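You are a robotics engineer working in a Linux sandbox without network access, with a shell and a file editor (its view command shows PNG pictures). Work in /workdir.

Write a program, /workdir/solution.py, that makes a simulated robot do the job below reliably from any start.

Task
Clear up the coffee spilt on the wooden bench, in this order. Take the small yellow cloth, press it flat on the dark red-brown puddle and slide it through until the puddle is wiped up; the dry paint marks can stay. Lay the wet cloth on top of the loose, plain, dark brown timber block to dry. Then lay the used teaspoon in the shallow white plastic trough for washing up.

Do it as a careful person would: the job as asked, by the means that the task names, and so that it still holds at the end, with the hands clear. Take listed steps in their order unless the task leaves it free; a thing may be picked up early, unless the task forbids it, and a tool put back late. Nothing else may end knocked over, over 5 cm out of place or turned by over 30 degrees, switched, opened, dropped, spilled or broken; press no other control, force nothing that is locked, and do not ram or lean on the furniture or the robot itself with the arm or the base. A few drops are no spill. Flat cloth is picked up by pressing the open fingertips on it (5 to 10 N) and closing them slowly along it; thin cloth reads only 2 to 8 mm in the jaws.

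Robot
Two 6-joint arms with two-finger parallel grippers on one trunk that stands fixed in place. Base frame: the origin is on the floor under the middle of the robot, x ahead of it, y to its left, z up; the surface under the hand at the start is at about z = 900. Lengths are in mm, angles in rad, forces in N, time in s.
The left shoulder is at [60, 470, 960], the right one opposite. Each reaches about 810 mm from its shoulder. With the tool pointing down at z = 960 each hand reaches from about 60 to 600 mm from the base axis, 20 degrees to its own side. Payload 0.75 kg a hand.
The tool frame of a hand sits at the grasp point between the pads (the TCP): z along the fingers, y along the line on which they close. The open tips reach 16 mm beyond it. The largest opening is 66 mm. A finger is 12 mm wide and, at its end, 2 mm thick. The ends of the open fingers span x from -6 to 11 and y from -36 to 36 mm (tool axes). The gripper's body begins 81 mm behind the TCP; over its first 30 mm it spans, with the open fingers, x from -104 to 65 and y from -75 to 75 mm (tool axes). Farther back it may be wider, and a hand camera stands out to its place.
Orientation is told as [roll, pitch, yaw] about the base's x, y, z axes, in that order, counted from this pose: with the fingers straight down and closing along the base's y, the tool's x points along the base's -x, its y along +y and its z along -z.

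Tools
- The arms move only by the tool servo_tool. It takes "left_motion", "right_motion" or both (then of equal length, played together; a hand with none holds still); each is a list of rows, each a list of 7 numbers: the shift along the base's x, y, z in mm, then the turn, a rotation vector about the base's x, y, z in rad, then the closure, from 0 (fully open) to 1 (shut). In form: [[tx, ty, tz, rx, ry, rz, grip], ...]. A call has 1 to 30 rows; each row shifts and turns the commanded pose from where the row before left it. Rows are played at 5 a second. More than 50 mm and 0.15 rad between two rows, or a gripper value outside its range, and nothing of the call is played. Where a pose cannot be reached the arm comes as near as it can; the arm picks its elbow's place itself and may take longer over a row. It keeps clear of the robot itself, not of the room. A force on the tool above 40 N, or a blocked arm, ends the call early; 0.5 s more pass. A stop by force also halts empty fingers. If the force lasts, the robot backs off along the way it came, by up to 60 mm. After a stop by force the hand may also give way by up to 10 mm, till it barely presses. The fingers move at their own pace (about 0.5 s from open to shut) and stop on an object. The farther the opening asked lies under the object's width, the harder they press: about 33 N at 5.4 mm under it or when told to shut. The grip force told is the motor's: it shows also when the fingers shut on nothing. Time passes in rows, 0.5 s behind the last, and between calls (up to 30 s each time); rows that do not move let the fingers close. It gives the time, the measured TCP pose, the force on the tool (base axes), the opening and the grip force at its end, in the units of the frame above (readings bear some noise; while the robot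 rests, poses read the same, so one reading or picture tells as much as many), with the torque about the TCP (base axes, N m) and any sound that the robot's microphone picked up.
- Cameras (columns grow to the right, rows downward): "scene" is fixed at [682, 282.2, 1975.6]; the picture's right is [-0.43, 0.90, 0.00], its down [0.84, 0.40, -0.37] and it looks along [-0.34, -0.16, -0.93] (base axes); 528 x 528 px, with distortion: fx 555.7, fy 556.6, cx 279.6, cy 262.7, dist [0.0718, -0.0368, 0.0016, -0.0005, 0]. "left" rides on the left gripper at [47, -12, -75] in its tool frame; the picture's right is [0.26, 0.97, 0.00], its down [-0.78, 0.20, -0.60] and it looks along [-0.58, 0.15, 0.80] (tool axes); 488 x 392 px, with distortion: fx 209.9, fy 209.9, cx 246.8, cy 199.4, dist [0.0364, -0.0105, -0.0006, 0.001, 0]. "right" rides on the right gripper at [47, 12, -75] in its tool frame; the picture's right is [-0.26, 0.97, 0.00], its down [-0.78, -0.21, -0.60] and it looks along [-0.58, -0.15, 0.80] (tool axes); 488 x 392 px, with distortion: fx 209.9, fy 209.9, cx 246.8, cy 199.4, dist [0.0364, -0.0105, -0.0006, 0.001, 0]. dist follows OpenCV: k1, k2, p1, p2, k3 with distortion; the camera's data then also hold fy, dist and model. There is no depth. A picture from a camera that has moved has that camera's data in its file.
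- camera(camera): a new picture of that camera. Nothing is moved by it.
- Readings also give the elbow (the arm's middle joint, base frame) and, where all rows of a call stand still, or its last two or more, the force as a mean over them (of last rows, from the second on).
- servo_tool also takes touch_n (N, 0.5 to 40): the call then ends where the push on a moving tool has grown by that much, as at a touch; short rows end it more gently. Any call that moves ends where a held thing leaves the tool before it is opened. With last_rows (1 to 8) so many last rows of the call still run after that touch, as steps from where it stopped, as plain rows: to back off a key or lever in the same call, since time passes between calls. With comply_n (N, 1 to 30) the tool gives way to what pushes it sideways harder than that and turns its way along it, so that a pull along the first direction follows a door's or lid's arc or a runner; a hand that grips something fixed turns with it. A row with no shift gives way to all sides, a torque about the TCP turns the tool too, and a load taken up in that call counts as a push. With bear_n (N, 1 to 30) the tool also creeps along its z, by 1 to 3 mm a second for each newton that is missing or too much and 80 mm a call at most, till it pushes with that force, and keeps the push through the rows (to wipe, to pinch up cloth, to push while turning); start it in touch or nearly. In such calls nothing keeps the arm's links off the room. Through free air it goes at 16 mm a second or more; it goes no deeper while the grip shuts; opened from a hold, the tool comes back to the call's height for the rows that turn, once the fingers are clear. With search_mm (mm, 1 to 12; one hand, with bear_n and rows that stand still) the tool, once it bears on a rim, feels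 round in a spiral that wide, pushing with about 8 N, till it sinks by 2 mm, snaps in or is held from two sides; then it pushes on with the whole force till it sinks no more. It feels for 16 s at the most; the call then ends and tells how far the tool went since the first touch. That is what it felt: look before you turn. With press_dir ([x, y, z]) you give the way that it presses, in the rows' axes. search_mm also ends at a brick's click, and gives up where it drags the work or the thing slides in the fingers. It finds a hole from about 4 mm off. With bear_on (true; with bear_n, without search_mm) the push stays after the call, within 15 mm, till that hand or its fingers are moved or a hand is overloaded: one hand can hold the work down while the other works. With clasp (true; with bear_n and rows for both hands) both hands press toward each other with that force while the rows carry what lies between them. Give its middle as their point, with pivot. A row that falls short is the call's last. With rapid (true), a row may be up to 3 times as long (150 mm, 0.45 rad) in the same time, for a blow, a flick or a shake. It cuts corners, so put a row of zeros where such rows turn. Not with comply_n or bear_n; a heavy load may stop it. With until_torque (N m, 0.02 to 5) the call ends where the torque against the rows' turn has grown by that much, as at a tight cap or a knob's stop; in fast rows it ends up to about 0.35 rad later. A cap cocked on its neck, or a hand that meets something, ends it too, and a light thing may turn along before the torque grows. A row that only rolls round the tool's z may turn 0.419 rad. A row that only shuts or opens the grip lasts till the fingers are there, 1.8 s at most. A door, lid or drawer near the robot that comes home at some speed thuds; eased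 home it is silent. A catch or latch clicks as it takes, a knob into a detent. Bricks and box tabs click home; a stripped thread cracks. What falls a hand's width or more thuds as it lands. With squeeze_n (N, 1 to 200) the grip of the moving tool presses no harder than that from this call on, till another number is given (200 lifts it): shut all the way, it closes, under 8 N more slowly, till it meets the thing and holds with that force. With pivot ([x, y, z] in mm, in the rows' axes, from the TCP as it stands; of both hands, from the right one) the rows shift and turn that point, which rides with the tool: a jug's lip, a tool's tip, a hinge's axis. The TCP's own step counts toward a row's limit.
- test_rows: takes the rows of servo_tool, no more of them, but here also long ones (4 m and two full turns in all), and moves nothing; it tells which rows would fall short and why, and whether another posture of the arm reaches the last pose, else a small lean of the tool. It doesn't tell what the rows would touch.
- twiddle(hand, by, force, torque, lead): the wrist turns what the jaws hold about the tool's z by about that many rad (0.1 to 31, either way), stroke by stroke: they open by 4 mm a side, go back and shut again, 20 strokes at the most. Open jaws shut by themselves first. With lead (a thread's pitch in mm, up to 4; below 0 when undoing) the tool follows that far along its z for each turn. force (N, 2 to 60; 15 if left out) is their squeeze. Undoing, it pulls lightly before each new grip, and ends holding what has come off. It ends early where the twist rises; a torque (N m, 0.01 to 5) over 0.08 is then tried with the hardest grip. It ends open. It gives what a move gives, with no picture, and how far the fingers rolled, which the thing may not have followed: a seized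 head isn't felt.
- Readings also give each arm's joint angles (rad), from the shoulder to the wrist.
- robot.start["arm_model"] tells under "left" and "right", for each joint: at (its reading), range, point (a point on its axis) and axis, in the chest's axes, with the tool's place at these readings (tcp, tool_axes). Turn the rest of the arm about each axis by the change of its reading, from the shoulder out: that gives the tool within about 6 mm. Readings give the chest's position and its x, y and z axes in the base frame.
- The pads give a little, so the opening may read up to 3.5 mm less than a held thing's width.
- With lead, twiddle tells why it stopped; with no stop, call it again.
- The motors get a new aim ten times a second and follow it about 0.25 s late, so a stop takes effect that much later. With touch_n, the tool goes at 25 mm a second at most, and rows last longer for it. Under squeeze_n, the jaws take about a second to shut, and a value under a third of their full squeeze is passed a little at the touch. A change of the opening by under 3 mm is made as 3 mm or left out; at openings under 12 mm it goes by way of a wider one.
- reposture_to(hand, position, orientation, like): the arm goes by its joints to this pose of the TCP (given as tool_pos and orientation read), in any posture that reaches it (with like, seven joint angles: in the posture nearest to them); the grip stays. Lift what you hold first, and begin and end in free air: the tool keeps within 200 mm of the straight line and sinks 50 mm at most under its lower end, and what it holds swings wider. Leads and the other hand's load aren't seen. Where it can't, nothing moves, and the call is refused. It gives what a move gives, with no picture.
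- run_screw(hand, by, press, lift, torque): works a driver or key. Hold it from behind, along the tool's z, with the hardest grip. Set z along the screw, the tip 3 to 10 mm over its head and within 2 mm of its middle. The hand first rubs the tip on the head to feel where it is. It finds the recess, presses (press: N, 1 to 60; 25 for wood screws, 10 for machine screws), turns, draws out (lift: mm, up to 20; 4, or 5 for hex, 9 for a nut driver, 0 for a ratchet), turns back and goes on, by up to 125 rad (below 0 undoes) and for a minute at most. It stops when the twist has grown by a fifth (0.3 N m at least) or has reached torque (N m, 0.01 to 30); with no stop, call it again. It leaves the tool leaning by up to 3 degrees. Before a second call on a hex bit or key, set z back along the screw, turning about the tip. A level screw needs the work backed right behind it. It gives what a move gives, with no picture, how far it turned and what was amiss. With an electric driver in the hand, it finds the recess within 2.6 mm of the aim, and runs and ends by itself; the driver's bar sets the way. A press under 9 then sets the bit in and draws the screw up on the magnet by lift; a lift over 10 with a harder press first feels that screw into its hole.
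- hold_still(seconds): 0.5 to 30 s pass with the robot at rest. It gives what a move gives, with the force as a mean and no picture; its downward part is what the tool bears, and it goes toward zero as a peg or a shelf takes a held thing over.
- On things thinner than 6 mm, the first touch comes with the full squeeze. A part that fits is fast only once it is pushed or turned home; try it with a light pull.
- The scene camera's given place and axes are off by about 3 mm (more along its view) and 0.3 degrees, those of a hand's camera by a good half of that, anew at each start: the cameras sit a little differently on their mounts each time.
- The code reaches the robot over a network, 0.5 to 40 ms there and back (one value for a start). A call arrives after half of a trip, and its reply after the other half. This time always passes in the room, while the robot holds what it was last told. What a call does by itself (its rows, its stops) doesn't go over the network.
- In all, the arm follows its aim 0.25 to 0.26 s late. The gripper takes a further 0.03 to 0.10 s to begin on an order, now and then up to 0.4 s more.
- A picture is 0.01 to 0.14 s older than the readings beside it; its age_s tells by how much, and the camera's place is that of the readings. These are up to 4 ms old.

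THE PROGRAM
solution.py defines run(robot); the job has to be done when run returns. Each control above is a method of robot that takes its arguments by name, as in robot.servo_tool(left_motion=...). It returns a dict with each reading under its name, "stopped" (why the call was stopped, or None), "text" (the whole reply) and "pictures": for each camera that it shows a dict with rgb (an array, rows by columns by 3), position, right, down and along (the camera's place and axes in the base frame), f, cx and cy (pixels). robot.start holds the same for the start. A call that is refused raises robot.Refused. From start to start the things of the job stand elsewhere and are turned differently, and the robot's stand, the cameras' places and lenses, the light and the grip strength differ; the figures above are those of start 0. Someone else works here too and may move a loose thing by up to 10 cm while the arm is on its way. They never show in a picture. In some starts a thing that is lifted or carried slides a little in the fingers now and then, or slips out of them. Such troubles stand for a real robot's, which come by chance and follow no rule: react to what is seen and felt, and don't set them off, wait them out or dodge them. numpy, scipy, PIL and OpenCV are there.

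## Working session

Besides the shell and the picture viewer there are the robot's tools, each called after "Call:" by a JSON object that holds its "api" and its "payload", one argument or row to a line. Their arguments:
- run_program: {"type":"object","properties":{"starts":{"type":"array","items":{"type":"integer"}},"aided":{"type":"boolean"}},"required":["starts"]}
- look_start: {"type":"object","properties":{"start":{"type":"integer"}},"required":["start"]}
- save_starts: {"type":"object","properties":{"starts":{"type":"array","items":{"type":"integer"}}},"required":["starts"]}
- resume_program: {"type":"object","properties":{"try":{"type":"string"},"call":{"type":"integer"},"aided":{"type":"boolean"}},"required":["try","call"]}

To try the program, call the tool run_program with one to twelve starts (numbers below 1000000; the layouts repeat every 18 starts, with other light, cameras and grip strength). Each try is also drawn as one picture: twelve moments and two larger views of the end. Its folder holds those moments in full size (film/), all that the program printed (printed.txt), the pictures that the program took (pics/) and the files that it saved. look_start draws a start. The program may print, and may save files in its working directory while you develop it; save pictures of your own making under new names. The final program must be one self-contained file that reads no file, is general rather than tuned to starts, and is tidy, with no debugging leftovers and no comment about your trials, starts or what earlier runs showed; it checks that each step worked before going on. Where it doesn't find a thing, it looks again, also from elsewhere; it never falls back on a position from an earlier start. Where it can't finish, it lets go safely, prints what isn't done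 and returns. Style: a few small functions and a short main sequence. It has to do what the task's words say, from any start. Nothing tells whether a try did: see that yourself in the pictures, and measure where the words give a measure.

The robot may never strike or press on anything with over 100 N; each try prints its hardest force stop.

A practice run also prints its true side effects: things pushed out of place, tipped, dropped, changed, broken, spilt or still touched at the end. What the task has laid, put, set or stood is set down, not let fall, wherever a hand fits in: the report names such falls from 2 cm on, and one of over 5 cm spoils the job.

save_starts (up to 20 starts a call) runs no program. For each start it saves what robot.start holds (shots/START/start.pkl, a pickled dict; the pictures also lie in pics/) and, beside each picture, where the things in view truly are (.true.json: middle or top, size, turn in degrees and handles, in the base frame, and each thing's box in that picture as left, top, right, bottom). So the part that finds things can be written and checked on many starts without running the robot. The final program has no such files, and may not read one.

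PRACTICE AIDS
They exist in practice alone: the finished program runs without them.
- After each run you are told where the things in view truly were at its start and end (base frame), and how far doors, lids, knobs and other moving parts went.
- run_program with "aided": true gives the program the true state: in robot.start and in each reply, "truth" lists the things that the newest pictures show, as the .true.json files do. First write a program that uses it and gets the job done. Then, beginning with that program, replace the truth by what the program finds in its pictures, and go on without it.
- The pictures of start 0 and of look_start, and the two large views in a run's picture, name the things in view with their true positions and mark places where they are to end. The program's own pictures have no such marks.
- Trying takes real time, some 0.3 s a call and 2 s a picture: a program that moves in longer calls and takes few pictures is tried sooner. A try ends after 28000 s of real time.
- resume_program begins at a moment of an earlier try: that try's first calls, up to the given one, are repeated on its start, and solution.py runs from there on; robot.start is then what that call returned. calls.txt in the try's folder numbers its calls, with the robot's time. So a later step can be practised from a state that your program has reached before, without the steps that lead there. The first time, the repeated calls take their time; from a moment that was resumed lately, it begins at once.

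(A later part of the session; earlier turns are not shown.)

```bash
cd /workdir; sed -n 400,800p solution.py
```

```text
    def go(self, tip, angles, step=30.0, leeway=4.0):
        """Move, then make up for what the soft joints fall short by."""
        for _ in range(3):
            self.glide(tip, angles, step)
            if distance(self.tip, tip) < leeway:
                break

    def rise(self, height):
        if self.height < height - 10:
            self.go(above(self.tip, height), self.angles, step=15, leeway=15)

    def park(self):
        """Out to the arm's own side, clear of the bench as the scene camera sees it."""
        yaw = self.side * 0.7
        place = above(self.shoulder[:2] + 350 * heading(yaw), 150 if self.holding else 220)
        if distance(self.tip, place) > 40:
            self.rise(110)
            self.go(place, leaning(0, yaw), leeway=30)

    def survey(self, turn):
        """A picture from high over the bench, looking inward by the turn."""
        yaw = -self.side * turn
        self.jaws(OPENING)
        self.go(above(self.shoulder[:2] + 350 * heading(yaw), 250), leaning(0, yaw), leeway=30)
        picture = self.look()
        self.park()
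        return picture

    def bear(self, force, rows):
        self.play([[0, 0, 0, 0, 0, 0, self.grip]] * rows, bear_n=force, press_dir=DOWN)

    def touch_down(self, force=1):
        """Feel down till the fingers sink no farther, and leave them bearing with the force."""
        height = np.inf
        while self.height < height - 2:
            height = self.height
            self.bear(max(force, 5), 16)
            if self.height < -25:
                raise Upset("there is nothing under the fingers")
        self.bear(force, 6)

    def jaws(self, opening, rows=1, **options):
        grips = np.linspace(self.grip, 1 - opening / OPENING, rows + 1)[1:]
        self.grip, self.holding, self.taken_from = grips[-1], False, None
        self.play([[0, 0, 0, 0, 0, 0, grip] for grip in grips], **options)

    def take(self, rows, least_width, **options):
        """Shut the fingers; from here on, a move that finds them under the least width is an upset."""
        for _ in range(3):
            with suppress(Upset):  # a fold that gives way is taken for a loss and ends the call
                self.jaws(0, rows, **options)
                break
            self.grip = 1 - self.width / OPENING
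        self.holding, self.taken_from, self.least_width = True, (self.tip, self.angles), least_width

    def let_go(self, opening, gap=1):
        """Come just off the ground first: fingers that bear on it would drag it along as they open."""
        height = self.height + gap
        for _ in range(10):
            if self.height < height:
                self.shift([0, 0, 4], step=5)
        self.jaws(opening, rows=6)
        self.rise(self.height + 80)

    def put_back(self):
        """Shut fingers open only on the ground, even if they feel empty: a thin thing may not show."""
        if self.taken_from:
            tip, angles = self.taken_from
            self.rise(110)
            self.go(above(tip, 110), angles, leeway=20)
            self.go(above(tip, CLEAR_HEIGHT), angles, step=12)
            self.touch_down()
            self.let_go(30)


class Station:
    """The two arms and the scene camera."""

    def __init__(self, robot):
        self.arms = self.left, self.right = Arm(robot, "left"), Arm(robot, "right")
        self.scene = Camera(robot, "scene")

    def overview(self):
        for arm in self.arms:
            if not arm.holding:
                arm.put_back()
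            arm.park()
        return self.scene.look()

    def pictures(self):
        yield self.overview()
        for arm in self.arms:
            for turn in () if arm.holding else (0.2, 0.9):
                yield arm.survey(turn)
        yield self.overview()

    def find(self, name, see, *hints):
        """Look for a thing with the scene camera, then from each free hand."""
        for picture in self.pictures():
            thing = see(picture, *hints)
            if thing:
                return thing
        raise Stuck(f"the {name} is nowhere to be seen")


# ---------------------------------------------------------------- the job

ATTEMPTS = 6
STROKE = 110.0
SPOON_LEAN = 0.38
SPOON_OPENING = 32.0


def pinch_place(arm, cloth, block):
    """Where and at which yaw the open fingertips land on two edges of the cloth, nearest to its middle.

    Pinched from its edges, the cloth comes up with all its layers. On the block, the fingers
    close along the block's length, so that both stay on its top.
    """
    if cloth.height:
        xy = cloth.outline[within(block, BLOCK_SIZE - 20, cloth.outline)].mean(0)
        return Thing(xy, arm.facing(xy, block.yaw + np.pi / 2))
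    options = []
    for yaw in arm.outward(cloth.xy) + np.radians(np.arange(-60, 61, 3)):
        along, across = own_axes(Thing(cloth.xy, yaw), cloth.outline).T
        for back in range(0, int(-along.min()), 2):
            band = across[abs(along + back) < 2]
            if len(band) and np.ptp(band) <= OPENING:
                xy = cloth.xy - back * heading(yaw) + (band.min() + band.max()) / 2 * heading(yaw + np.pi / 2)
                beyond_reach = arm.least_lean(above(xy, 20), yaw) > MOST_LEAN
                cramped = clearance(Thing(xy, yaw + np.pi / 2), 100, footprints(block)) < 15
                options.append((distance(xy, cloth.xy) + 100 * (beyond_reach + cramped), Thing(xy, yaw)))
                break
    return min(options, key=lambda option: option[0], default=(0, Thing(cloth.xy, arm.outward(cloth.xy))))[1]


def take_cloth(station, block):
    """Feel down onto the cloth, check in the hand's picture where the fingertips have landed, and pinch."""
    arm = station.left
    cloth = station.find("cloth", see_cloth, block)
    xy, yaw, *_ = pinch_place(arm, cloth, block)
    lean = min(arm.least_lean(above(xy, cloth.height + 20), yaw), MOST_LEAN)
    angles, from_middle = leaning(lean, yaw), xy - cloth.xy
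    arm.jaws(OPENING)
    arm.go(above(xy - 40 * heading(yaw), 110), angles, leeway=20)
    arm.go(above(xy, CLEAR_HEIGHT), angles, step=12, leeway=8)
    for corrections_left in (2, 1, 0):
        arm.touch_down(6)
        cloth = see_cloth_close(arm.look(), cloth, arm.height - 8 * np.sin(lean))
        if not cloth or arm.height > cloth.height + 25:
            raise Upset("the fingers are not on the cloth")
        if distance(cloth.xy + from_middle, arm.tip[:2]) < 7 or cloth.height or not corrections_left:
            break
        height = arm.height + 20
        arm.rise(height + 10)
        arm.go(above(cloth.xy + from_middle, height), angles, step=12)
    arm.take(12, least_width=0.6, bear_n=6, press_dir=DOWN)
    arm.shift([*(-15 * heading(yaw)), 50], step=10)
    arm.go(above(arm.tip[:2] - 45 * heading(yaw), cloth.height + 100), angles, leeway=20)


def wipe(arm, xy, things):
    """Strokes side by side through xy, all one way with the cloth trailing, along the clearest line."""
    turn = max(np.radians(np.arange(-110, 111, 10)),
               key=lambda turn: min(clearance(Thing(xy, arm.outward(xy) + turn), 140, things), 80) - 3 * abs(turn))
    yaw = arm.outward(xy) + turn
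    for lane in (0, 15, -15, 0):
        start = xy + 42 * heading(yaw) + lane * heading(yaw + np.pi / 2)
        arm.go(above(start + 35 * heading(yaw), 85), leaning(0, yaw), leeway=15)
        arm.go(above(start, 16), leaning(0, yaw), step=15, leeway=10)
        arm.touch_down(4)
        arm.shift([*(-STROKE * heading(yaw)), 0], step=10, bear_n=4, press_dir=DOWN)
        arm.rise(85)


def wipe_up_puddle(station):
    puddle = wet = station.find("puddle", see_puddle)
    for _ in range(ATTEMPTS):
        with suppress(Upset):
            picture = station.overview()
            block, trough = see_block(picture), see_trough(picture)
            things = footprints(block, trough, see_spoon(picture, trough))
            if not station.left.holding:
                take_cloth(station, block)
            wipe(station.left, wet.xy, things)
            wet = see_smears(station.overview(), puddle, things)
            if not wet:
                return
    raise Stuck("coffee is left on the bench")


def line_up(arm, see, box, back, height):
    """Look at the near end of the block or the trough from above, and follow it if it has been moved."""
    for _ in range(3):
        yaw = arm.facing(box.xy, box.yaw)
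        arm.go(above(box.xy - back * heading(yaw), height), leaning(0, yaw), leeway=15)
        box, earlier = see(arm.look(), box) or box, box
        if distance(box.xy, earlier.xy) < 25:
            break
    return box


def lay_cloth(arm, block):
    """Lowered on a slant and then drawn along, the cloth comes to lie along the block, not over its side."""
    top = BLOCK_SIZE[2]
    block = line_up(arm, see_block, block, 45, top + 110)
    yaw = arm.facing(block.xy, block.yaw)
    for along, height, leeway in (55, 135, 15), (25, 25, 8), (-28, 20, 5):
        arm.go(above(block.xy + along * heading(yaw), top + height), leaning(0, yaw), step=12, leeway=leeway)
    arm.touch_down()
    if arm.height < top - 15:
        raise Upset("the block is not under the cloth")
    arm.let_go(60, gap=4)


def lies_on(block, cloth):
    middle = BLOCK_SIZE - (50, 22, 0)
    return cloth.height and within(block, middle, cloth.xy)


def put_cloth_on_block(station):
    block = None
    for _ in range(ATTEMPTS):
        with suppress(Upset):
            block = station.find("block", see_block, block)
            if not station.left.holding:
                take_cloth(station, block)
            lay_cloth(station.left, block)
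            block = station.find("block", see_block, block)
            if lies_on(block, station.find("cloth", see_cloth, block)):
                return
    raise Stuck("the cloth does not stay on the block")


def spoon_grip(arm, spoon):
    """The spoon's neck, near its balance point, and the arm's lean and yaw for taking it there."""
    xy = spoon.xy + 7 * heading(spoon.yaw)
    yaw = arm.facing(xy, spoon.yaw)
    return xy, arm.least_lean(above(xy, 40), yaw), yaw


def hover(arm, xy, lean, yaw, gap, **options):
    """The fingers point at a spot just short of xy from a gap away, so the hand's camera has xy in full view."""
    angles = leaning(lean, yaw)
    arm.go(above(xy, 0) + tool_axes(angles) @ (22, 0, -gap), angles, **options)


def agree(seen, expected, within_mm):
    turn = abs(wrap(seen.yaw - expected.yaw, np.pi))
    return max(distance(seen.xy, expected.xy), turn * SPOON_SIZE[0] / 2) < within_mm


def take_spoon(arm, spoon, trough, mistaken):
    """Come nearer look by look, each one surer than the last, till the spoon is where it was expected."""
    def look():
        in_trough = within(trough, TROUGH_SIZE, spoon.xy)
        return see_spoon_in(trough, arm.look()) if in_trough else see_spoon(arm.look(), expected=spoon)

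    yaw = arm.outward(spoon.xy)
    arm.jaws(OPENING)
    hover(arm, spoon.xy, min(arm.least_lean(above(spoon.xy, 110), yaw), 0.6), yaw, 125, leeway=20)
    seen = look()
    if not seen or not agree(seen, spoon, 70):
        mistaken.append(spoon.xy)
        raise Upset("the spoon is not where it was seen")
    arm.jaws(SPOON_OPENING)
    for gaps in (90, 42), (50,), (42,), (65,):
        if seen and (not agree(seen, spoon, 70) or spoon_grip(arm, seen)[1] > MOST_LEAN):
            break
        spoon = seen or spoon
        for gap in gaps:
            hover(arm, *spoon_grip(arm, spoon), gap, leeway=gap / 6)
        seen = look()
        if seen and agree(seen, spoon, 15):
            return close_on_spoon(arm, seen)
    raise Upset("the spoon has been lost from view")


def close_on_spoon(arm, spoon):
    """The neck may roll onto its flat faces and then reads no width, so that is no sign of a loss."""
    xy, lean, yaw = spoon_grip(arm, spoon)
    arm.go(above(xy, 18), leaning(min(lean, MOST_LEAN), yaw), step=12, leeway=3)
    arm.touch_down()
    arm.take(3, least_width=0)
    arm.shift([0, 0, 0], step=1)
    if arm.width > 12:
        arm.let_go(SPOON_OPENING)
        raise Upset("the fingers missed the neck")
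    arm.go(above((max(xy[0], BENCH_FRONT_X + 80), xy[1]), 95), arm.angles, step=15, leeway=15)


def spoon_angles(arm, place):
    """The tool angles at which the held spoon lies level along a place's axis."""
    return leaning(min(-arm.taken_from[1][1], SPOON_LEAN), arm.facing(place.xy, place.yaw))


def lay_spoon(arm, place):
    """Let go only once the fingers have felt the ground."""
    angles = spoon_angles(arm, place)
    arm.go(above(place.xy, 95), angles, leeway=12)
    arm.go(above(place.xy, CLEAR_HEIGHT), angles, step=12, leeway=6)
    arm.touch_down()
    if arm.height > 30:
        raise Upset("something is in the spoon's way")
    arm.let_go(SPOON_OPENING - 4)


def handover_place(giver, taker, picture, trough, spoon):
    """A bare spot of the bench from which the taker can have a spoon that the giver has laid there."""
    bare = morph(View(picture).wood | within(spoon, SPOON_SIZE + 10, GRID), cv2.MORPH_CLOSE, 40) > 0
    bare &= GRID[..., 0] > BENCH_FRONT_X
    taken = np.vstack([GRID[~bare & grown(bare, 4)], footprints(trough, see_block(picture))])
    options = []
    for xy in GRID[::6, ::6][bare[::6, ::6]]:
        if all(distance(xy, arm.shoulder[:2]) < 680 for arm in (giver, taker)):
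            for turn in (0, 0.3, -0.3):
                place = Thing(xy, taker.outward(xy) + turn)
                lean = taker.least_lean(above(xy, 40), place.yaw)
                if lean < 0.47 and giver.least_lean(above(xy, 60), giver.facing(xy, place.yaw)) == 0:
                    options.append((min(clearance(place, SPOON_SIZE[0], taken), 45) - 40 * lean - abs(turn), place))
    if not options:
        raise Stuck("there is no room to pass the spoon from one hand to the other")
    return max(options, key=lambda option: option[0])[1]


def serves(arm, trough):
    return arm.least_lean(above(trough.xy, 85), arm.facing(trough.xy, trough.yaw)) == 0


def spoon_effort(arm, spoon, trough):
    return spoon_grip(arm, spoon)[1] + (0 if serves(arm, trough) else 0.55)


def put_spoon_in_trough(station):
    """The hand that reaches the spoon best takes it, and passes it on if the trough is beyond its reach."""
    trough, mistaken = None, []
    for _ in range(2 * ATTEMPTS):
        with suppress(Upset):
            for arm in station.arms:
                arm.put_back()
            trough = station.find("trough", see_trough, trough)
            picture = station.overview()
            spoon = see_spoon_in(trough, picture) or station.find("spoon", see_spoon, trough, mistaken)
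            arm, other = sorted(station.arms, key=lambda arm: spoon_effort(arm, spoon, trough))
            place = None if serves(arm, trough) else handover_place(arm, other, picture, trough, spoon)
            take_spoon(arm, spoon, trough, mistaken)
            lay_spoon(arm, place or line_up(arm, see_trough, trough, 80, 95))
            trough = station.find("trough", see_trough, trough)
            if not place and see_spoon_in(trough, station.overview()):
                return
    raise Stuck("the spoon is not in the trough")


STEPS = (("wiping up the puddle", wipe_up_puddle),
         ("laying the cloth on the block", put_cloth_on_block),
         ("laying the spoon in the trough", put_spoon_in_trough))


def run(robot):
    station = Station(robot)
    for number, (_, step) in enumerate(STEPS):
        try:
            step(station)
        except (Stuck, Upset, robot.Refused) as why:
            print(f"Stopped, as {why}. Not done: " + "; ".join(name for name, _ in STEPS[number:]))
            break
    for arm in station.arms:
        with suppress(Upset, robot.Refused):
            arm.put_back()
            arm.park()
```

Call:
{"api": "run_program", "payload": {
  "starts": [99,100,101,102,103,104,105,106,107],
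  "aided": false
}}

```text
start 99: the program ran to its end; ended at 233 s after 118 calls; force stops 0; side effects: none; picture: runs/030_start99/film.png
truly, at the start (base frame, mm): tack cloth middle [721.0, 172.0, 902.0], its own corners [[766.0, 214.0, 901.0], [762.0, 216.0, 902.0], [762.0, 213.0, 903.0], [765.0, 212.0, 904.0]], 28% lying open; dark timber offcut middle [391.0, 347.0, 922.0], turned -179.0 degrees; teaspoon middle [274.0, 81.0, 907.0], turned 17.0 degrees; paste trough top [354.0, -137.0, 904.0], turned 177.0 degrees; green cordless driver chuck middle [540.0, 25.0, 932.0], turned to 0.0 degrees (shut 0.0, open 360.0); paste trough middle [354.0, -137.0, 925.0], turned 177.0 degrees
truly, at the end (base frame, mm): tack cloth middle [390.0, 336.0, 953.0], its own corners [[373.0, 331.0, 945.0], [391.0, 346.0, 946.0], [388.0, 358.0, 945.0], [393.0, 366.0, 945.0]], 20% lying open; dark timber offcut middle [391.0, 347.0, 922.0], turned -179.0 degrees; teaspoon middle [333.0, -142.0, 911.0], turned 19.0 degrees; paste trough top [354.0, -137.0, 904.0], turned 177.0 degrees; cordless heat gun middle [579.0, 780.0, 932.0], turned 90.0 degrees; sage paint tin middle [560.0, 985.0, 953.0], turned -90.0 degrees; tool battery middle [701.0, 725.0, 932.0], turned 90.0 degrees; work glove middle [670.0, -880.0, 938.0]
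truly, parts that move: green cordless driver chuck turns from 0 (shut) to 360 (open) degrees: 0 at the start, 0 to 0 on the way, 0 at the end; cordless heat gun trigger slides from 0 (shut) to 9 (open) mm: -0 at the start, -0 to -0 on the way, -0 at the end; second brass screw slides from 0 (shut) to 25 (open) mm: 0 at the start, 0 to 0 on the way, 0 at the end; left brass screw slides from 0 (shut) to 25 (open) mm: 0 at the start, 0 to 0 on the way, 0 at the end; third brass screw slides from 0 (shut) to 25 (open) mm: 0 at the start, 0 to 0 on the way, 0 at the end; battery release latch turns from 0 (shut) to 13 (open) degrees: -0 at the start, -0 to -0 on the way, -0 at the end; green cordless driver trigger slides from 0 (shut) to 9 (open) mm: -0 at the start, -0 to -0 on the way, -0 at the end; battery release latch turns from 0 (shut) to 13 (open) degrees: -0 at the start, -0 to -0 on the way, -0 at the end

start 100: the program ran to its end; ended at 305 s after 142 calls; force stops 0; side effects: none; picture: runs/030_start100/film.png
truly, at the start (base frame, mm): tack cloth middle [721.0, 121.0, 902.0], its own corners [[766.0, 164.0, 901.0], [762.0, 165.0, 902.0], [762.0, 163.0, 903.0], [765.0, 161.0, 904.0]], 28% lying open; dark timber offcut middle [498.0, 351.0, 922.0], turned 90.0 degrees; teaspoon middle [269.0, 110.0, 907.0], turned -26.0 degrees; paste trough top [288.0, -193.0, 904.0], turned 80.0 degrees; paste trough middle [288.0, -193.0, 925.0], turned 80.0 degrees; green cordless driver chuck middle [540.0, -26.0, 932.0], turned to 0.0 degrees (shut 0.0, open 360.0); green cordless driver middle [604.0, -128.0, 932.0], turned 90.0 degrees; green cordless driver trigger middle [595.0, -120.0, 932.0], slid to -0.0 (shut 0.0, open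 9.0)
truly, at the end (base frame, mm): tack cloth middle [501.0, 352.0, 956.0], its own corners [[480.0, 347.0, 945.0], [517.0, 360.0, 947.0], [508.0, 347.0, 945.0], [532.0, 346.0, 946.0]], 19% lying open; dark timber offcut middle [498.0, 351.0, 922.0], turned 90.0 degrees; teaspoon middle [291.0, -195.0, 911.0], turned -103.0 degrees; paste trough top [287.0, -193.0, 904.0], turned 80.0 degrees; cordless heat gun middle [579.0, 730.0, 932.0], turned 90.0 degrees
truly, parts that move: green cordless driver chuck turns from 0 (shut) to 360 (open) degrees: 0 at the start, 0 to 0 on the way, 0 at the end; green cordless driver trigger slides from 0 (shut) to 9 (open) mm: -0 at the start, -0 to -0 on the way, -0 at the end; left brass screw slides from 0 (shut) to 25 (open) mm: 0 at the start, 0 to 0 on the way, 0 at the end; second brass screw slides from 0 (shut) to 25 (open) mm: 0 at the start, 0 to 0 on the way, 0 at the end; third brass screw slides from 0 (shut) to 25 (open) mm: 0 at the start, 0 to 0 on the way, 0 at the end; battery release latch turns from 0 (shut) to 13 (open) degrees: -0 at the start, -0 to -0 on the way, -0 at the end; battery release latch turns from 0 (shut) to 13 (open) degrees: -0 at the start, -0 to -0 on the way, -0 at the end; battery release latch turns from 0 (shut) to 13 (open) degrees: -0 at the start, -0 to -0 on the way, -0 at the end

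start 101: the program ran to its end; ended at 241 s after 118 calls; force stops 0; side effects: none; picture: runs/030_start101/film.png
truly, at the start (base frame, mm): tack cloth middle [721.0, 121.0, 902.0], its own corners [[766.0, 164.0, 901.0], [762.0, 165.0, 902.0], [762.0, 163.0, 903.0], [765.0, 161.0, 904.0]], 28% lying open; dark timber offcut middle [373.0, 316.0, 922.0], turned -15.0 degrees; teaspoon middle [288.0, 111.0, 907.0], turned 109.0 degrees; paste trough top [316.0, -211.0, 904.0], turned -91.0 degrees; paste trough middle [316.0, -211.0, 925.0], turned -91.0 degrees; green cordless driver chuck middle [540.0, -26.0, 932.0], turned to 0.0 degrees (shut 0.0, open 360.0); green cordless driver middle [604.0, -128.0, 932.0], turned 90.0 degrees; green cordless driver trigger middle [595.0, -120.0, 932.0], slid to -0.0 (shut 0.0, open 9.0)
truly, at the end (base frame, mm): tack cloth middle [379.0, 324.0, 952.0], its own corners [[400.0, 336.0, 945.0], [376.0, 372.0, 939.0], [399.0, 369.0, 938.0], [403.0, 370.0, 941.0]], 22% lying open; dark timber offcut middle [373.0, 316.0, 922.0], turned -15.0 degrees; teaspoon middle [319.0, -231.0, 911.0], turned 116.0 degrees; paste trough top [316.0, -211.0, 904.0], turned -91.0 degrees; cordless heat gun middle [579.0, 730.0, 932.0], turned 90.0 degrees; cordless heat gun trigger middle [570.0, 690.0, 932.0], slid to -0.0 (shut 0.0, open 9.0); tool battery middle [702.0, 675.0, 932.0], turned 90.0 degrees
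truly, parts that move: green cordless driver chuck turns from 0 (shut) to 360 (open) degrees: 0 at the start, 0 to 0 on the way, 0 at the end; green cordless driver trigger slides from 0 (shut) to 9 (open) mm: -0 at the start, -0 to -0 on the way, -0 at the end; cordless heat gun trigger slides from 0 (shut) to 9 (open) mm: -0 at the start, -0 to -0 on the way, -0 at the end; left brass screw slides from 0 (shut) to 25 (open) mm: 0 at the start, 0 to 0 on the way, 0 at the end; second brass screw slides from 0 (shut) to 25 (open) mm: 0 at the start, 0 to 0 on the way, 0 at the end; third brass screw slides from 0 (shut) to 25 (open) mm: 0 at the start, 0 to 0 on the way, 0 at the end; battery release latch turns from 0 (shut) to 13 (open) degrees: -0 at the start, -0 to -0 on the way, -0 at the end; green cordless driver direction switch turns from -12 (shut) to 12 (open) degrees: -12 at the start, -12 to -12 on the way, -12 at the end

start 102: the program ran to its end; ended at 376 s after 182 calls; force stops 0; side effects: none; picture: runs/030_start102/film.png
truly, at the start (base frame, mm): tack cloth middle [721.0, 222.0, 902.0], its own corners [[766.0, 264.0, 901.0], [762.0, 266.0, 902.0], [762.0, 263.0, 903.0], [765.0, 262.0, 904.0]], 28% lying open; dark timber offcut middle [356.0, 397.0, 922.0], turned -121.0 degrees; teaspoon middle [281.0, 189.0, 907.0], turned -173.0 degrees; paste trough top [351.0, -132.0, 904.0], turned -25.0 degrees; green cordless driver chuck middle [540.0, 75.0, 932.0], turned to 0.0 degrees (shut 0.0, open 360.0); paste trough middle [351.0, -132.0, 925.0], turned -25.0 degrees
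truly, at the end (base frame, mm): tack cloth middle [359.0, 384.0, 954.0], its own corners [[347.0, 389.0, 945.0], [349.0, 399.0, 945.0], [328.0, 389.0, 946.0], [332.0, 407.0, 947.0]], 18% lying open; dark timber offcut middle [356.0, 397.0, 922.0], turned -121.0 degrees; teaspoon middle [338.0, -129.0, 911.0], turned -5.0 degrees; paste trough top [350.0, -133.0, 904.0], turned -25.0 degrees; work glove middle [670.0, -830.0, 938.0]; work glove middle [680.0, -774.0, 923.0]
truly, parts that move: green cordless driver chuck turns from 0 (shut) to 360 (open) degrees: 0 at the start, 0 to 0 on the way, 0 at the end; second brass screw slides from 0 (shut) to 25 (open) mm: 0 at the start, 0 to 0 on the way, 0 at the end; left brass screw slides from 0 (shut) to 25 (open) mm: 0 at the start, 0 to 0 on the way, 0 at the end; third brass screw slides from 0 (shut) to 25 (open) mm: 0 at the start, 0 to 0 on the way, 0 at the end; battery release latch turns from 0 (shut) to 13 (open) degrees: -0 at the start, -0 to -0 on the way, -0 at the end; green cordless driver trigger slides from 0 (shut) to 9 (open) mm: -0 at the start, -0 to -0 on the way, -0 at the end; battery release latch turns from 0 (shut) to 13 (open) degrees: -0 at the start, -0 to -0 on the way, -0 at the end; battery release latch turns from 0 (shut) to 13 (open) degrees: -0 at the start, -0 to -0 on the way, -0 at the end

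start 103: the program ran to its end; ended at 301 s after 150 calls; force stops 0; side effects: none; picture: runs/030_start103/film.png
truly, at the start (base frame, mm): tack cloth middle [721.0, 222.0, 902.0], its own corners [[766.0, 264.0, 901.0], [762.0, 266.0, 902.0], [762.0, 263.0, 903.0], [765.0, 262.0, 904.0]], 28% lying open; dark timber offcut middle [350.0, 500.0, 922.0], turned -13.0 degrees; teaspoon middle [317.0, 142.0, 907.0], turned -81.0 degrees; paste trough top [318.0, -149.0, 904.0], turned -68.0 degrees; paste trough middle [318.0, -149.0, 925.0], turned -68.0 degrees; cordless heat gun middle [579.0, 830.0, 932.0], turned 90.0 degrees; green cordless driver chuck middle [540.0, 75.0, 932.0], turned to 0.0 degrees (shut 0.0, open 360.0)
truly, at the end (base frame, mm): tack cloth middle [341.0, 493.0, 955.0], its own corners [[329.0, 498.0, 946.0], [326.0, 492.0, 946.0], [330.0, 500.0, 946.0], [347.0, 541.0, 945.0]], 18% lying open; dark timber offcut middle [350.0, 500.0, 922.0], turned -13.0 degrees; teaspoon middle [323.0, -147.0, 911.0], turned -65.0 degrees; paste trough top [317.0, -150.0, 904.0], turned -68.0 degrees; cordless heat gun middle [579.0, 830.0, 932.0], turned 90.0 degrees; work glove middle [670.0, -830.0, 938.0]; tool battery middle [701.0, 775.0, 932.0], turned 90.0 degrees
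truly, parts that move: green cordless driver chuck turns from 0 (shut) to 360 (open) degrees: 0 at the start, 0 to 0 on the way, 0 at the end; left brass screw slides from 0 (shut) to 25 (open) mm: 0 at the start, 0 to 0 on the way, 0 at the end; second brass screw slides from 0 (shut) to 25 (open) mm: 0 at the start, 0 to 0 on the way, 0 at the end; third brass screw slides from 0 (shut) to 25 (open) mm: 0 at the start, 0 to 0 on the way, 0 at the end; rusty screw slides from 0 (shut) to 25 (open) mm: 25 at the start, 25 to 25 on the way, 25 at the end; battery release latch turns from 0 (shut) to 13 (open) degrees: -0 at the start, -0 to -0 on the way, -0 at the end; green cordless driver trigger slides from 0 (shut) to 9 (open) mm: -0 at the start, -0 to -0 on the way, -0 at the end; green cordless driver direction switch turns from -12 (shut) to 12 (open) degrees: -12 at the start, -12 to -12 on the way, -12 at the end

start 104: the program ran to its end; ended at 280 s after 139 calls; force stops 0; side effects: none; picture: runs/030_start104/film.png
truly, at the start (base frame, mm): tack cloth middle [721.0, 122.0, 902.0], its own corners [[766.0, 164.0, 901.0], [762.0, 166.0, 902.0], [762.0, 163.0, 903.0], [765.0, 162.0, 904.0]], 28% lying open; dark timber offcut middle [428.0, 338.0, 922.0], turned 66.0 degrees; teaspoon middle [272.0, 12.0, 907.0], turned 4.0 degrees; paste trough top [345.0, -194.0, 904.0], turned -167.0 degrees; paste trough middle [345.0, -194.0, 925.0], turned -167.0 degrees; green cordless driver chuck middle [540.0, -25.0, 932.0], turned to 0.0 degrees (shut 0.0, open 360.0); green cordless driver middle [604.0, -128.0, 932.0], turned 90.0 degrees; green cordless driver trigger middle [595.0, -120.0, 932.0], slid to -0.0 (shut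 0.0, open 9.0)
truly, at the end (base frame, mm): tack cloth middle [428.0, 336.0, 954.0], its own corners [[442.0, 333.0, 945.0], [414.0, 332.0, 945.0], [380.0, 342.0, 940.0], [382.0, 346.0, 941.0]], 19% lying open; dark timber offcut middle [428.0, 338.0, 922.0], turned 66.0 degrees; teaspoon middle [325.0, -202.0, 911.0], turned 14.0 degrees; paste trough top [345.0, -196.0, 904.0], turned -167.0 degrees; cordless heat gun middle [579.0, 730.0, 932.0], turned 90.0 degrees; cordless heat gun trigger middle [570.0, 690.0, 932.0], slid to -0.0 (shut 0.0, open 9.0); paint tin lid middle [560.0, 935.0, 1010.0], turned -90.0 degrees; sage paint tin middle [560.0, 935.0, 953.0], turned -90.0 degrees
truly, parts that move: green cordless driver chuck turns from 0 (shut) to 360 (open) degrees: 0 at the start, 0 to 0 on the way, 0 at the end; green cordless driver trigger slides from 0 (shut) to 9 (open) mm: -0 at the start, -0 to -0 on the way, -0 at the end; cordless heat gun trigger slides from 0 (shut) to 9 (open) mm: -0 at the start, -0 to -0 on the way, -0 at the end; left brass screw slides from 0 (shut) to 25 (open) mm: 0 at the start, 0 to 0 on the way, 0 at the end; second brass screw slides from 0 (shut) to 25 (open) mm: 0 at the start, 0 to 0 on the way, 0 at the end; third brass screw slides from 0 (shut) to 25 (open) mm: 0 at the start, 0 to 0 on the way, 0 at the end; rusty screw slides from 0 (shut) to 25 (open) mm: 25 at the start, 25 to 25 on the way, 25 at the end; battery release latch turns from 0 (shut) to 13 (open) degrees: -0 at the start, -0 to -0 on the way, -0 at the end

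start 105: the program ran to its end; ended at 246 s after 119 calls; force stops 0; side effects: none; picture: runs/030_start105/film.png
truly, at the start (base frame, mm): tack cloth middle [721.0, 121.0, 902.0], its own corners [[766.0, 164.0, 901.0], [762.0, 165.0, 902.0], [762.0, 163.0, 903.0], [765.0, 161.0, 904.0]], 28% lying open; dark timber offcut middle [386.0, 483.0, 922.0], turned -64.0 degrees; teaspoon middle [264.0, 138.0, 907.0], turned 72.0 degrees; paste trough top [351.0, -201.0, 904.0], turned 76.0 degrees; paste trough middle [351.0, -201.0, 925.0], turned 76.0 degrees; green cordless driver chuck middle [540.0, -26.0, 932.0], turned to 0.0 degrees (shut 0.0, open 360.0); green cordless driver middle [604.0, -128.0, 932.0], turned 90.0 degrees; green cordless driver trigger middle [595.0, -120.0, 932.0], slid to -0.0 (shut 0.0, open 9.0)
truly, at the end (base frame, mm): tack cloth middle [381.0, 482.0, 953.0], its own corners [[388.0, 469.0, 945.0], [393.0, 489.0, 946.0], [401.0, 515.0, 946.0], [420.0, 514.0, 942.0]], 20% lying open; dark timber offcut middle [386.0, 483.0, 922.0], turned -64.0 degrees; teaspoon middle [343.0, -222.0, 911.0], turned 70.0 degrees; paste trough top [351.0, -201.0, 904.0], turned 76.0 degrees; cordless heat gun middle [579.0, 730.0, 932.0], turned 90.0 degrees; cordless heat gun trigger middle [570.0, 690.0, 932.0], slid to -0.0 (shut 0.0, open 9.0); tool battery middle [702.0, 675.0, 932.0], turned 90.0 degrees
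truly, parts that move: green cordless driver chuck turns from 0 (shut) to 360 (open) degrees: 0 at the start, 0 to 0 on the way, 0 at the end; green cordless driver trigger slides from 0 (shut) to 9 (open) mm: -0 at the start, -0 to -0 on the way, -0 at the end; cordless heat gun trigger slides from 0 (shut) to 9 (open) mm: -0 at the start, -0 to -0 on the way, -0 at the end; left brass screw slides from 0 (shut) to 25 (open) mm: 0 at the start, 0 to 0 on the way, 0 at the end; second brass screw slides from 0 (shut) to 25 (open) mm: 0 at the start, 0 to 0 on the way, 0 at the end; third brass screw slides from 0 (shut) to 25 (open) mm: 0 at the start, 0 to 0 on the way, 0 at the end; rusty screw slides from 0 (shut) to 25 (open) mm: 25 at the start, 25 to 25 on the way, 25 at the end; battery release latch turns from 0 (shut) to 13 (open) degrees: -0 at the start, -0 to -0 on the way, -0 at the end

start 106: the program ran to its end; ended at 248 s after 112 calls; force stops 0; side effects: none; picture: runs/030_start106/film.png
truly, at the start (base frame, mm): tack cloth middle [721.0, 121.0, 902.0], its own corners [[766.0, 164.0, 901.0], [762.0, 165.0, 902.0], [762.0, 163.0, 903.0], [765.0, 161.0, 904.0]], 28% lying open; dark timber offcut middle [381.0, 389.0, 922.0], turned -80.0 degrees; teaspoon middle [264.0, 83.0, 907.0], turned -119.0 degrees; paste trough top [356.0, -114.0, 904.0], turned 0.0 degrees; paste trough middle [356.0, -114.0, 925.0], turned 0.0 degrees; green cordless driver chuck middle [540.0, -26.0, 932.0], turned to 0.0 degrees (shut 0.0, open 360.0); green cordless driver middle [604.0, -128.0, 932.0], turned 90.0 degrees; green cordless driver trigger middle [595.0, -120.0, 932.0], slid to -0.0 (shut 0.0, open 9.0)
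truly, at the end (base frame, mm): tack cloth middle [368.0, 394.0, 954.0], its own corners [[368.0, 390.0, 946.0], [371.0, 391.0, 945.0], [380.0, 396.0, 945.0], [414.0, 403.0, 945.0]], 20% lying open; dark timber offcut middle [381.0, 389.0, 922.0], turned -80.0 degrees; teaspoon middle [350.0, -115.0, 911.0], turned -179.0 degrees; paste trough top [356.0, -114.0, 904.0], turned 0.0 degrees; cordless heat gun middle [579.0, 730.0, 932.0], turned 90.0 degrees; cordless heat gun trigger middle [570.0, 690.0, 932.0], slid to -0.0 (shut 0.0, open 9.0); tool battery middle [702.0, 675.0, 932.0], turned 90.0 degrees
truly, parts that move: green cordless driver chuck turns from 0 (shut) to 360 (open) degrees: 0 at the start, 0 to 0 on the way, 0 at the end; green cordless driver trigger slides from 0 (shut) to 9 (open) mm: -0 at the start, -0 to -0 on the way, -0 at the end; cordless heat gun trigger slides from 0 (shut) to 9 (open) mm: -0 at the start, -0 to -0 on the way, -0 at the end; left brass screw slides from 0 (shut) to 25 (open) mm: 0 at the start, 0 to 0 on the way, 0 at the end; second brass screw slides from 0 (shut) to 25 (open) mm: 0 at the start, 0 to 0 on the way, 0 at the end; third brass screw slides from 0 (shut) to 25 (open) mm: 0 at the start, 0 to 0 on the way, 0 at the end; rusty screw slides from 0 (shut) to 25 (open) mm: 25 at the start, 25 to 25 on the way, 25 at the end; battery release latch turns from 0 (shut) to 13 (open) degrees: -0 at the start, -0 to -0 on the way, -0 at the end

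start 107: the program ran to its end; ended at 225 s after 110 calls; force stops 0; side effects: none; picture: runs/030_start107/film.png
truly, at the start (base frame, mm): tack cloth middle [721.0, 222.0, 902.0], its own corners [[766.0, 264.0, 901.0], [762.0, 266.0, 902.0], [762.0, 263.0, 903.0], [765.0, 262.0, 904.0]], 28% lying open; dark timber offcut middle [342.0, 439.0, 922.0], turned -67.0 degrees; teaspoon middle [267.0, 148.0, 907.0], turned -87.0 degrees; paste trough top [390.0, -59.0, 904.0], turned -99.0 degrees; green cordless driver chuck middle [540.0, 75.0, 932.0], turned to 0.0 degrees (shut 0.0, open 360.0)
truly, at the end (base frame, mm): tack cloth middle [339.0, 451.0, 951.0], its own corners [[355.0, 445.0, 945.0], [359.0, 481.0, 946.0], [379.0, 477.0, 938.0], [381.0, 475.0, 939.0]], 21% lying open; dark timber offcut middle [342.0, 439.0, 922.0], turned -67.0 degrees; teaspoon middle [380.0, -75.0, 911.0], turned -100.0 degrees; paste trough top [390.0, -59.0, 904.0], turned -100.0 degrees; cordless heat gun middle [579.0, 830.0, 932.0], turned 90.0 degrees; work glove middle [680.0, -774.0, 923.0]
truly, parts that move: green cordless driver chuck turns from 0 (shut) to 360 (open) degrees: 0 at the start, 0 to 0 on the way, 0 at the end; cordless heat gun trigger slides from 0 (shut) to 9 (open) mm: -0 at the start, -0 to -0 on the way, -0 at the end; left brass screw slides from 0 (shut) to 25 (open) mm: 0 at the start, 0 to 0 on the way, 0 at the end; second brass screw slides from 0 (shut) to 25 (open) mm: 0 at the start, 0 to 0 on the way, 0 at the end; third brass screw slides from 0 (shut) to 25 (open) mm: 0 at the start, 0 to 0 on the way, 0 at the end; battery release latch turns from 0 (shut) to 13 (open) degrees: -0 at the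 start, -0 to -0 on the way, -0 at the end; green cordless driver trigger slides from 0 (shut) to 9 (open) mm: -0 at the start, -0 to -0 on the way, -0 at the end; battery release latch turns from 0 (shut) to 13 (open) degrees: -0 at the start, -0 to -0 on the way, -0 at the end
```

```bash
cd /workdir; for d in runs/030_*; do echo "$d: $(cat $d/printed.txt | head -5)"; done; cat dev/ends.py; python3 dev/ends.py 030
```

```text
runs/030_start100: 
runs/030_start101: 
runs/030_start102: 
runs/030_start103: 
runs/030_start104: 
runs/030_start105: 
runs/030_start106: 
runs/030_start107: 
runs/030_start99: 
import sys,glob,cv2,numpy as np
from lib import *
from base import ortho
# last scene picture of each try, laid flat over the work area
ims=[]
for pat in sys.argv[1:]:
  for d in sorted(glob.glob(f'/workdir/runs/{pat}*')):
    f=sorted(glob.glob(d+'/pics/*scene.png'))[-1]
    im=ortho(pic(f),905,200,600,-340,600,1.6)[:,:,::-1].copy(); cv2.putText(im,d.split('/')[-1],(3,14),0,0.5,(0,255,255),1); ims.append(im)
while len(ims)%3: ims.append(ims[0]*0)
cv2.imwrite('m.png',np.vstack([np.hstack(ims[i:i+3]) for i in range(0,len(ims),3)]))
```

View /workdir/dev/m.png

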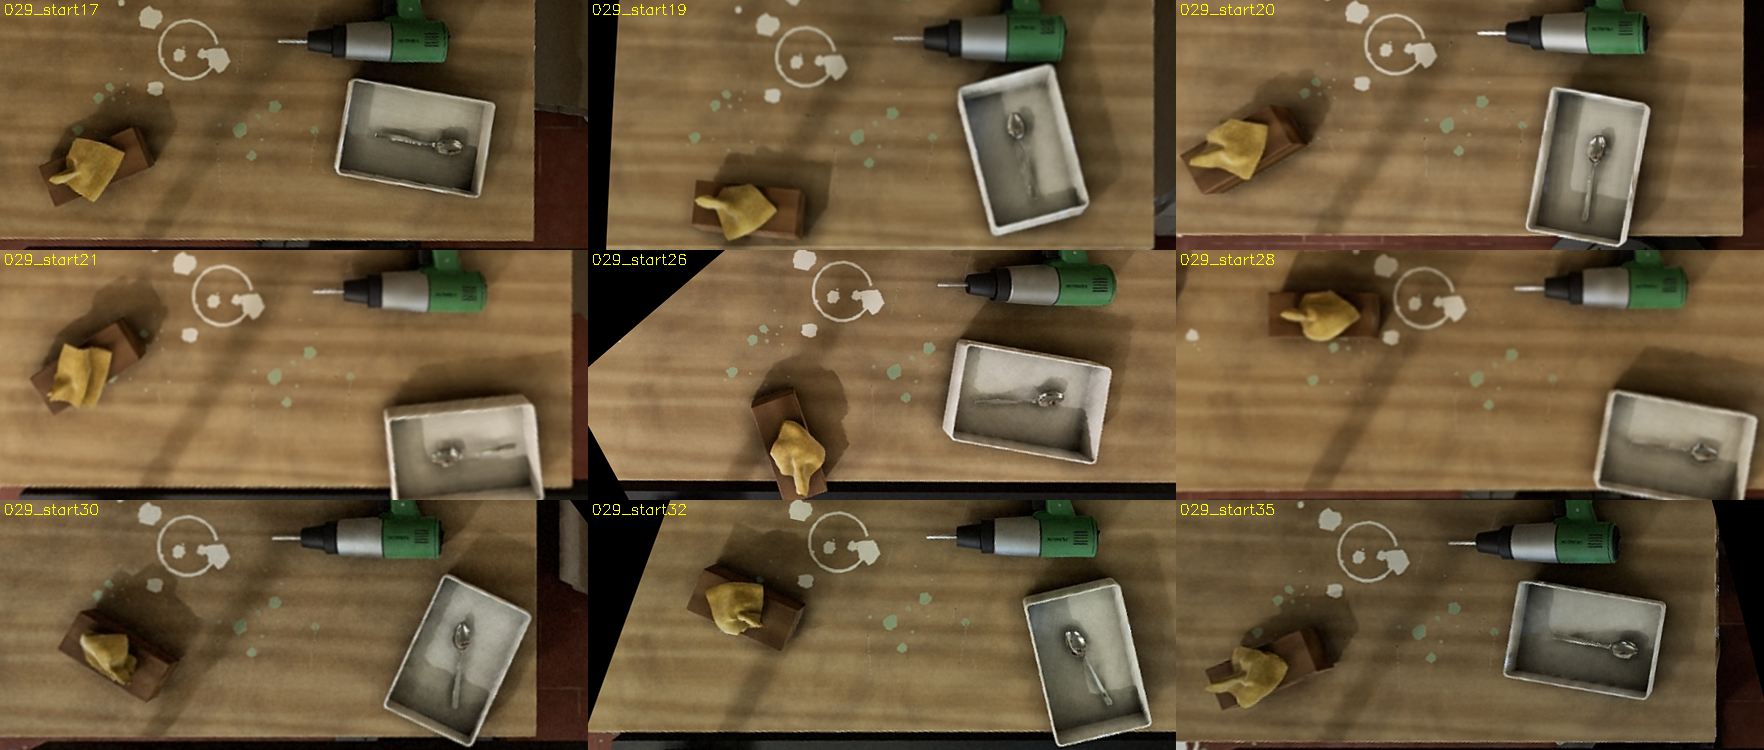

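```bash
cd /workdir; mv m.png dev/m030.png; ls
```

```text
__pycache__
dev
pics
runs
shots
solution.py
start0
```

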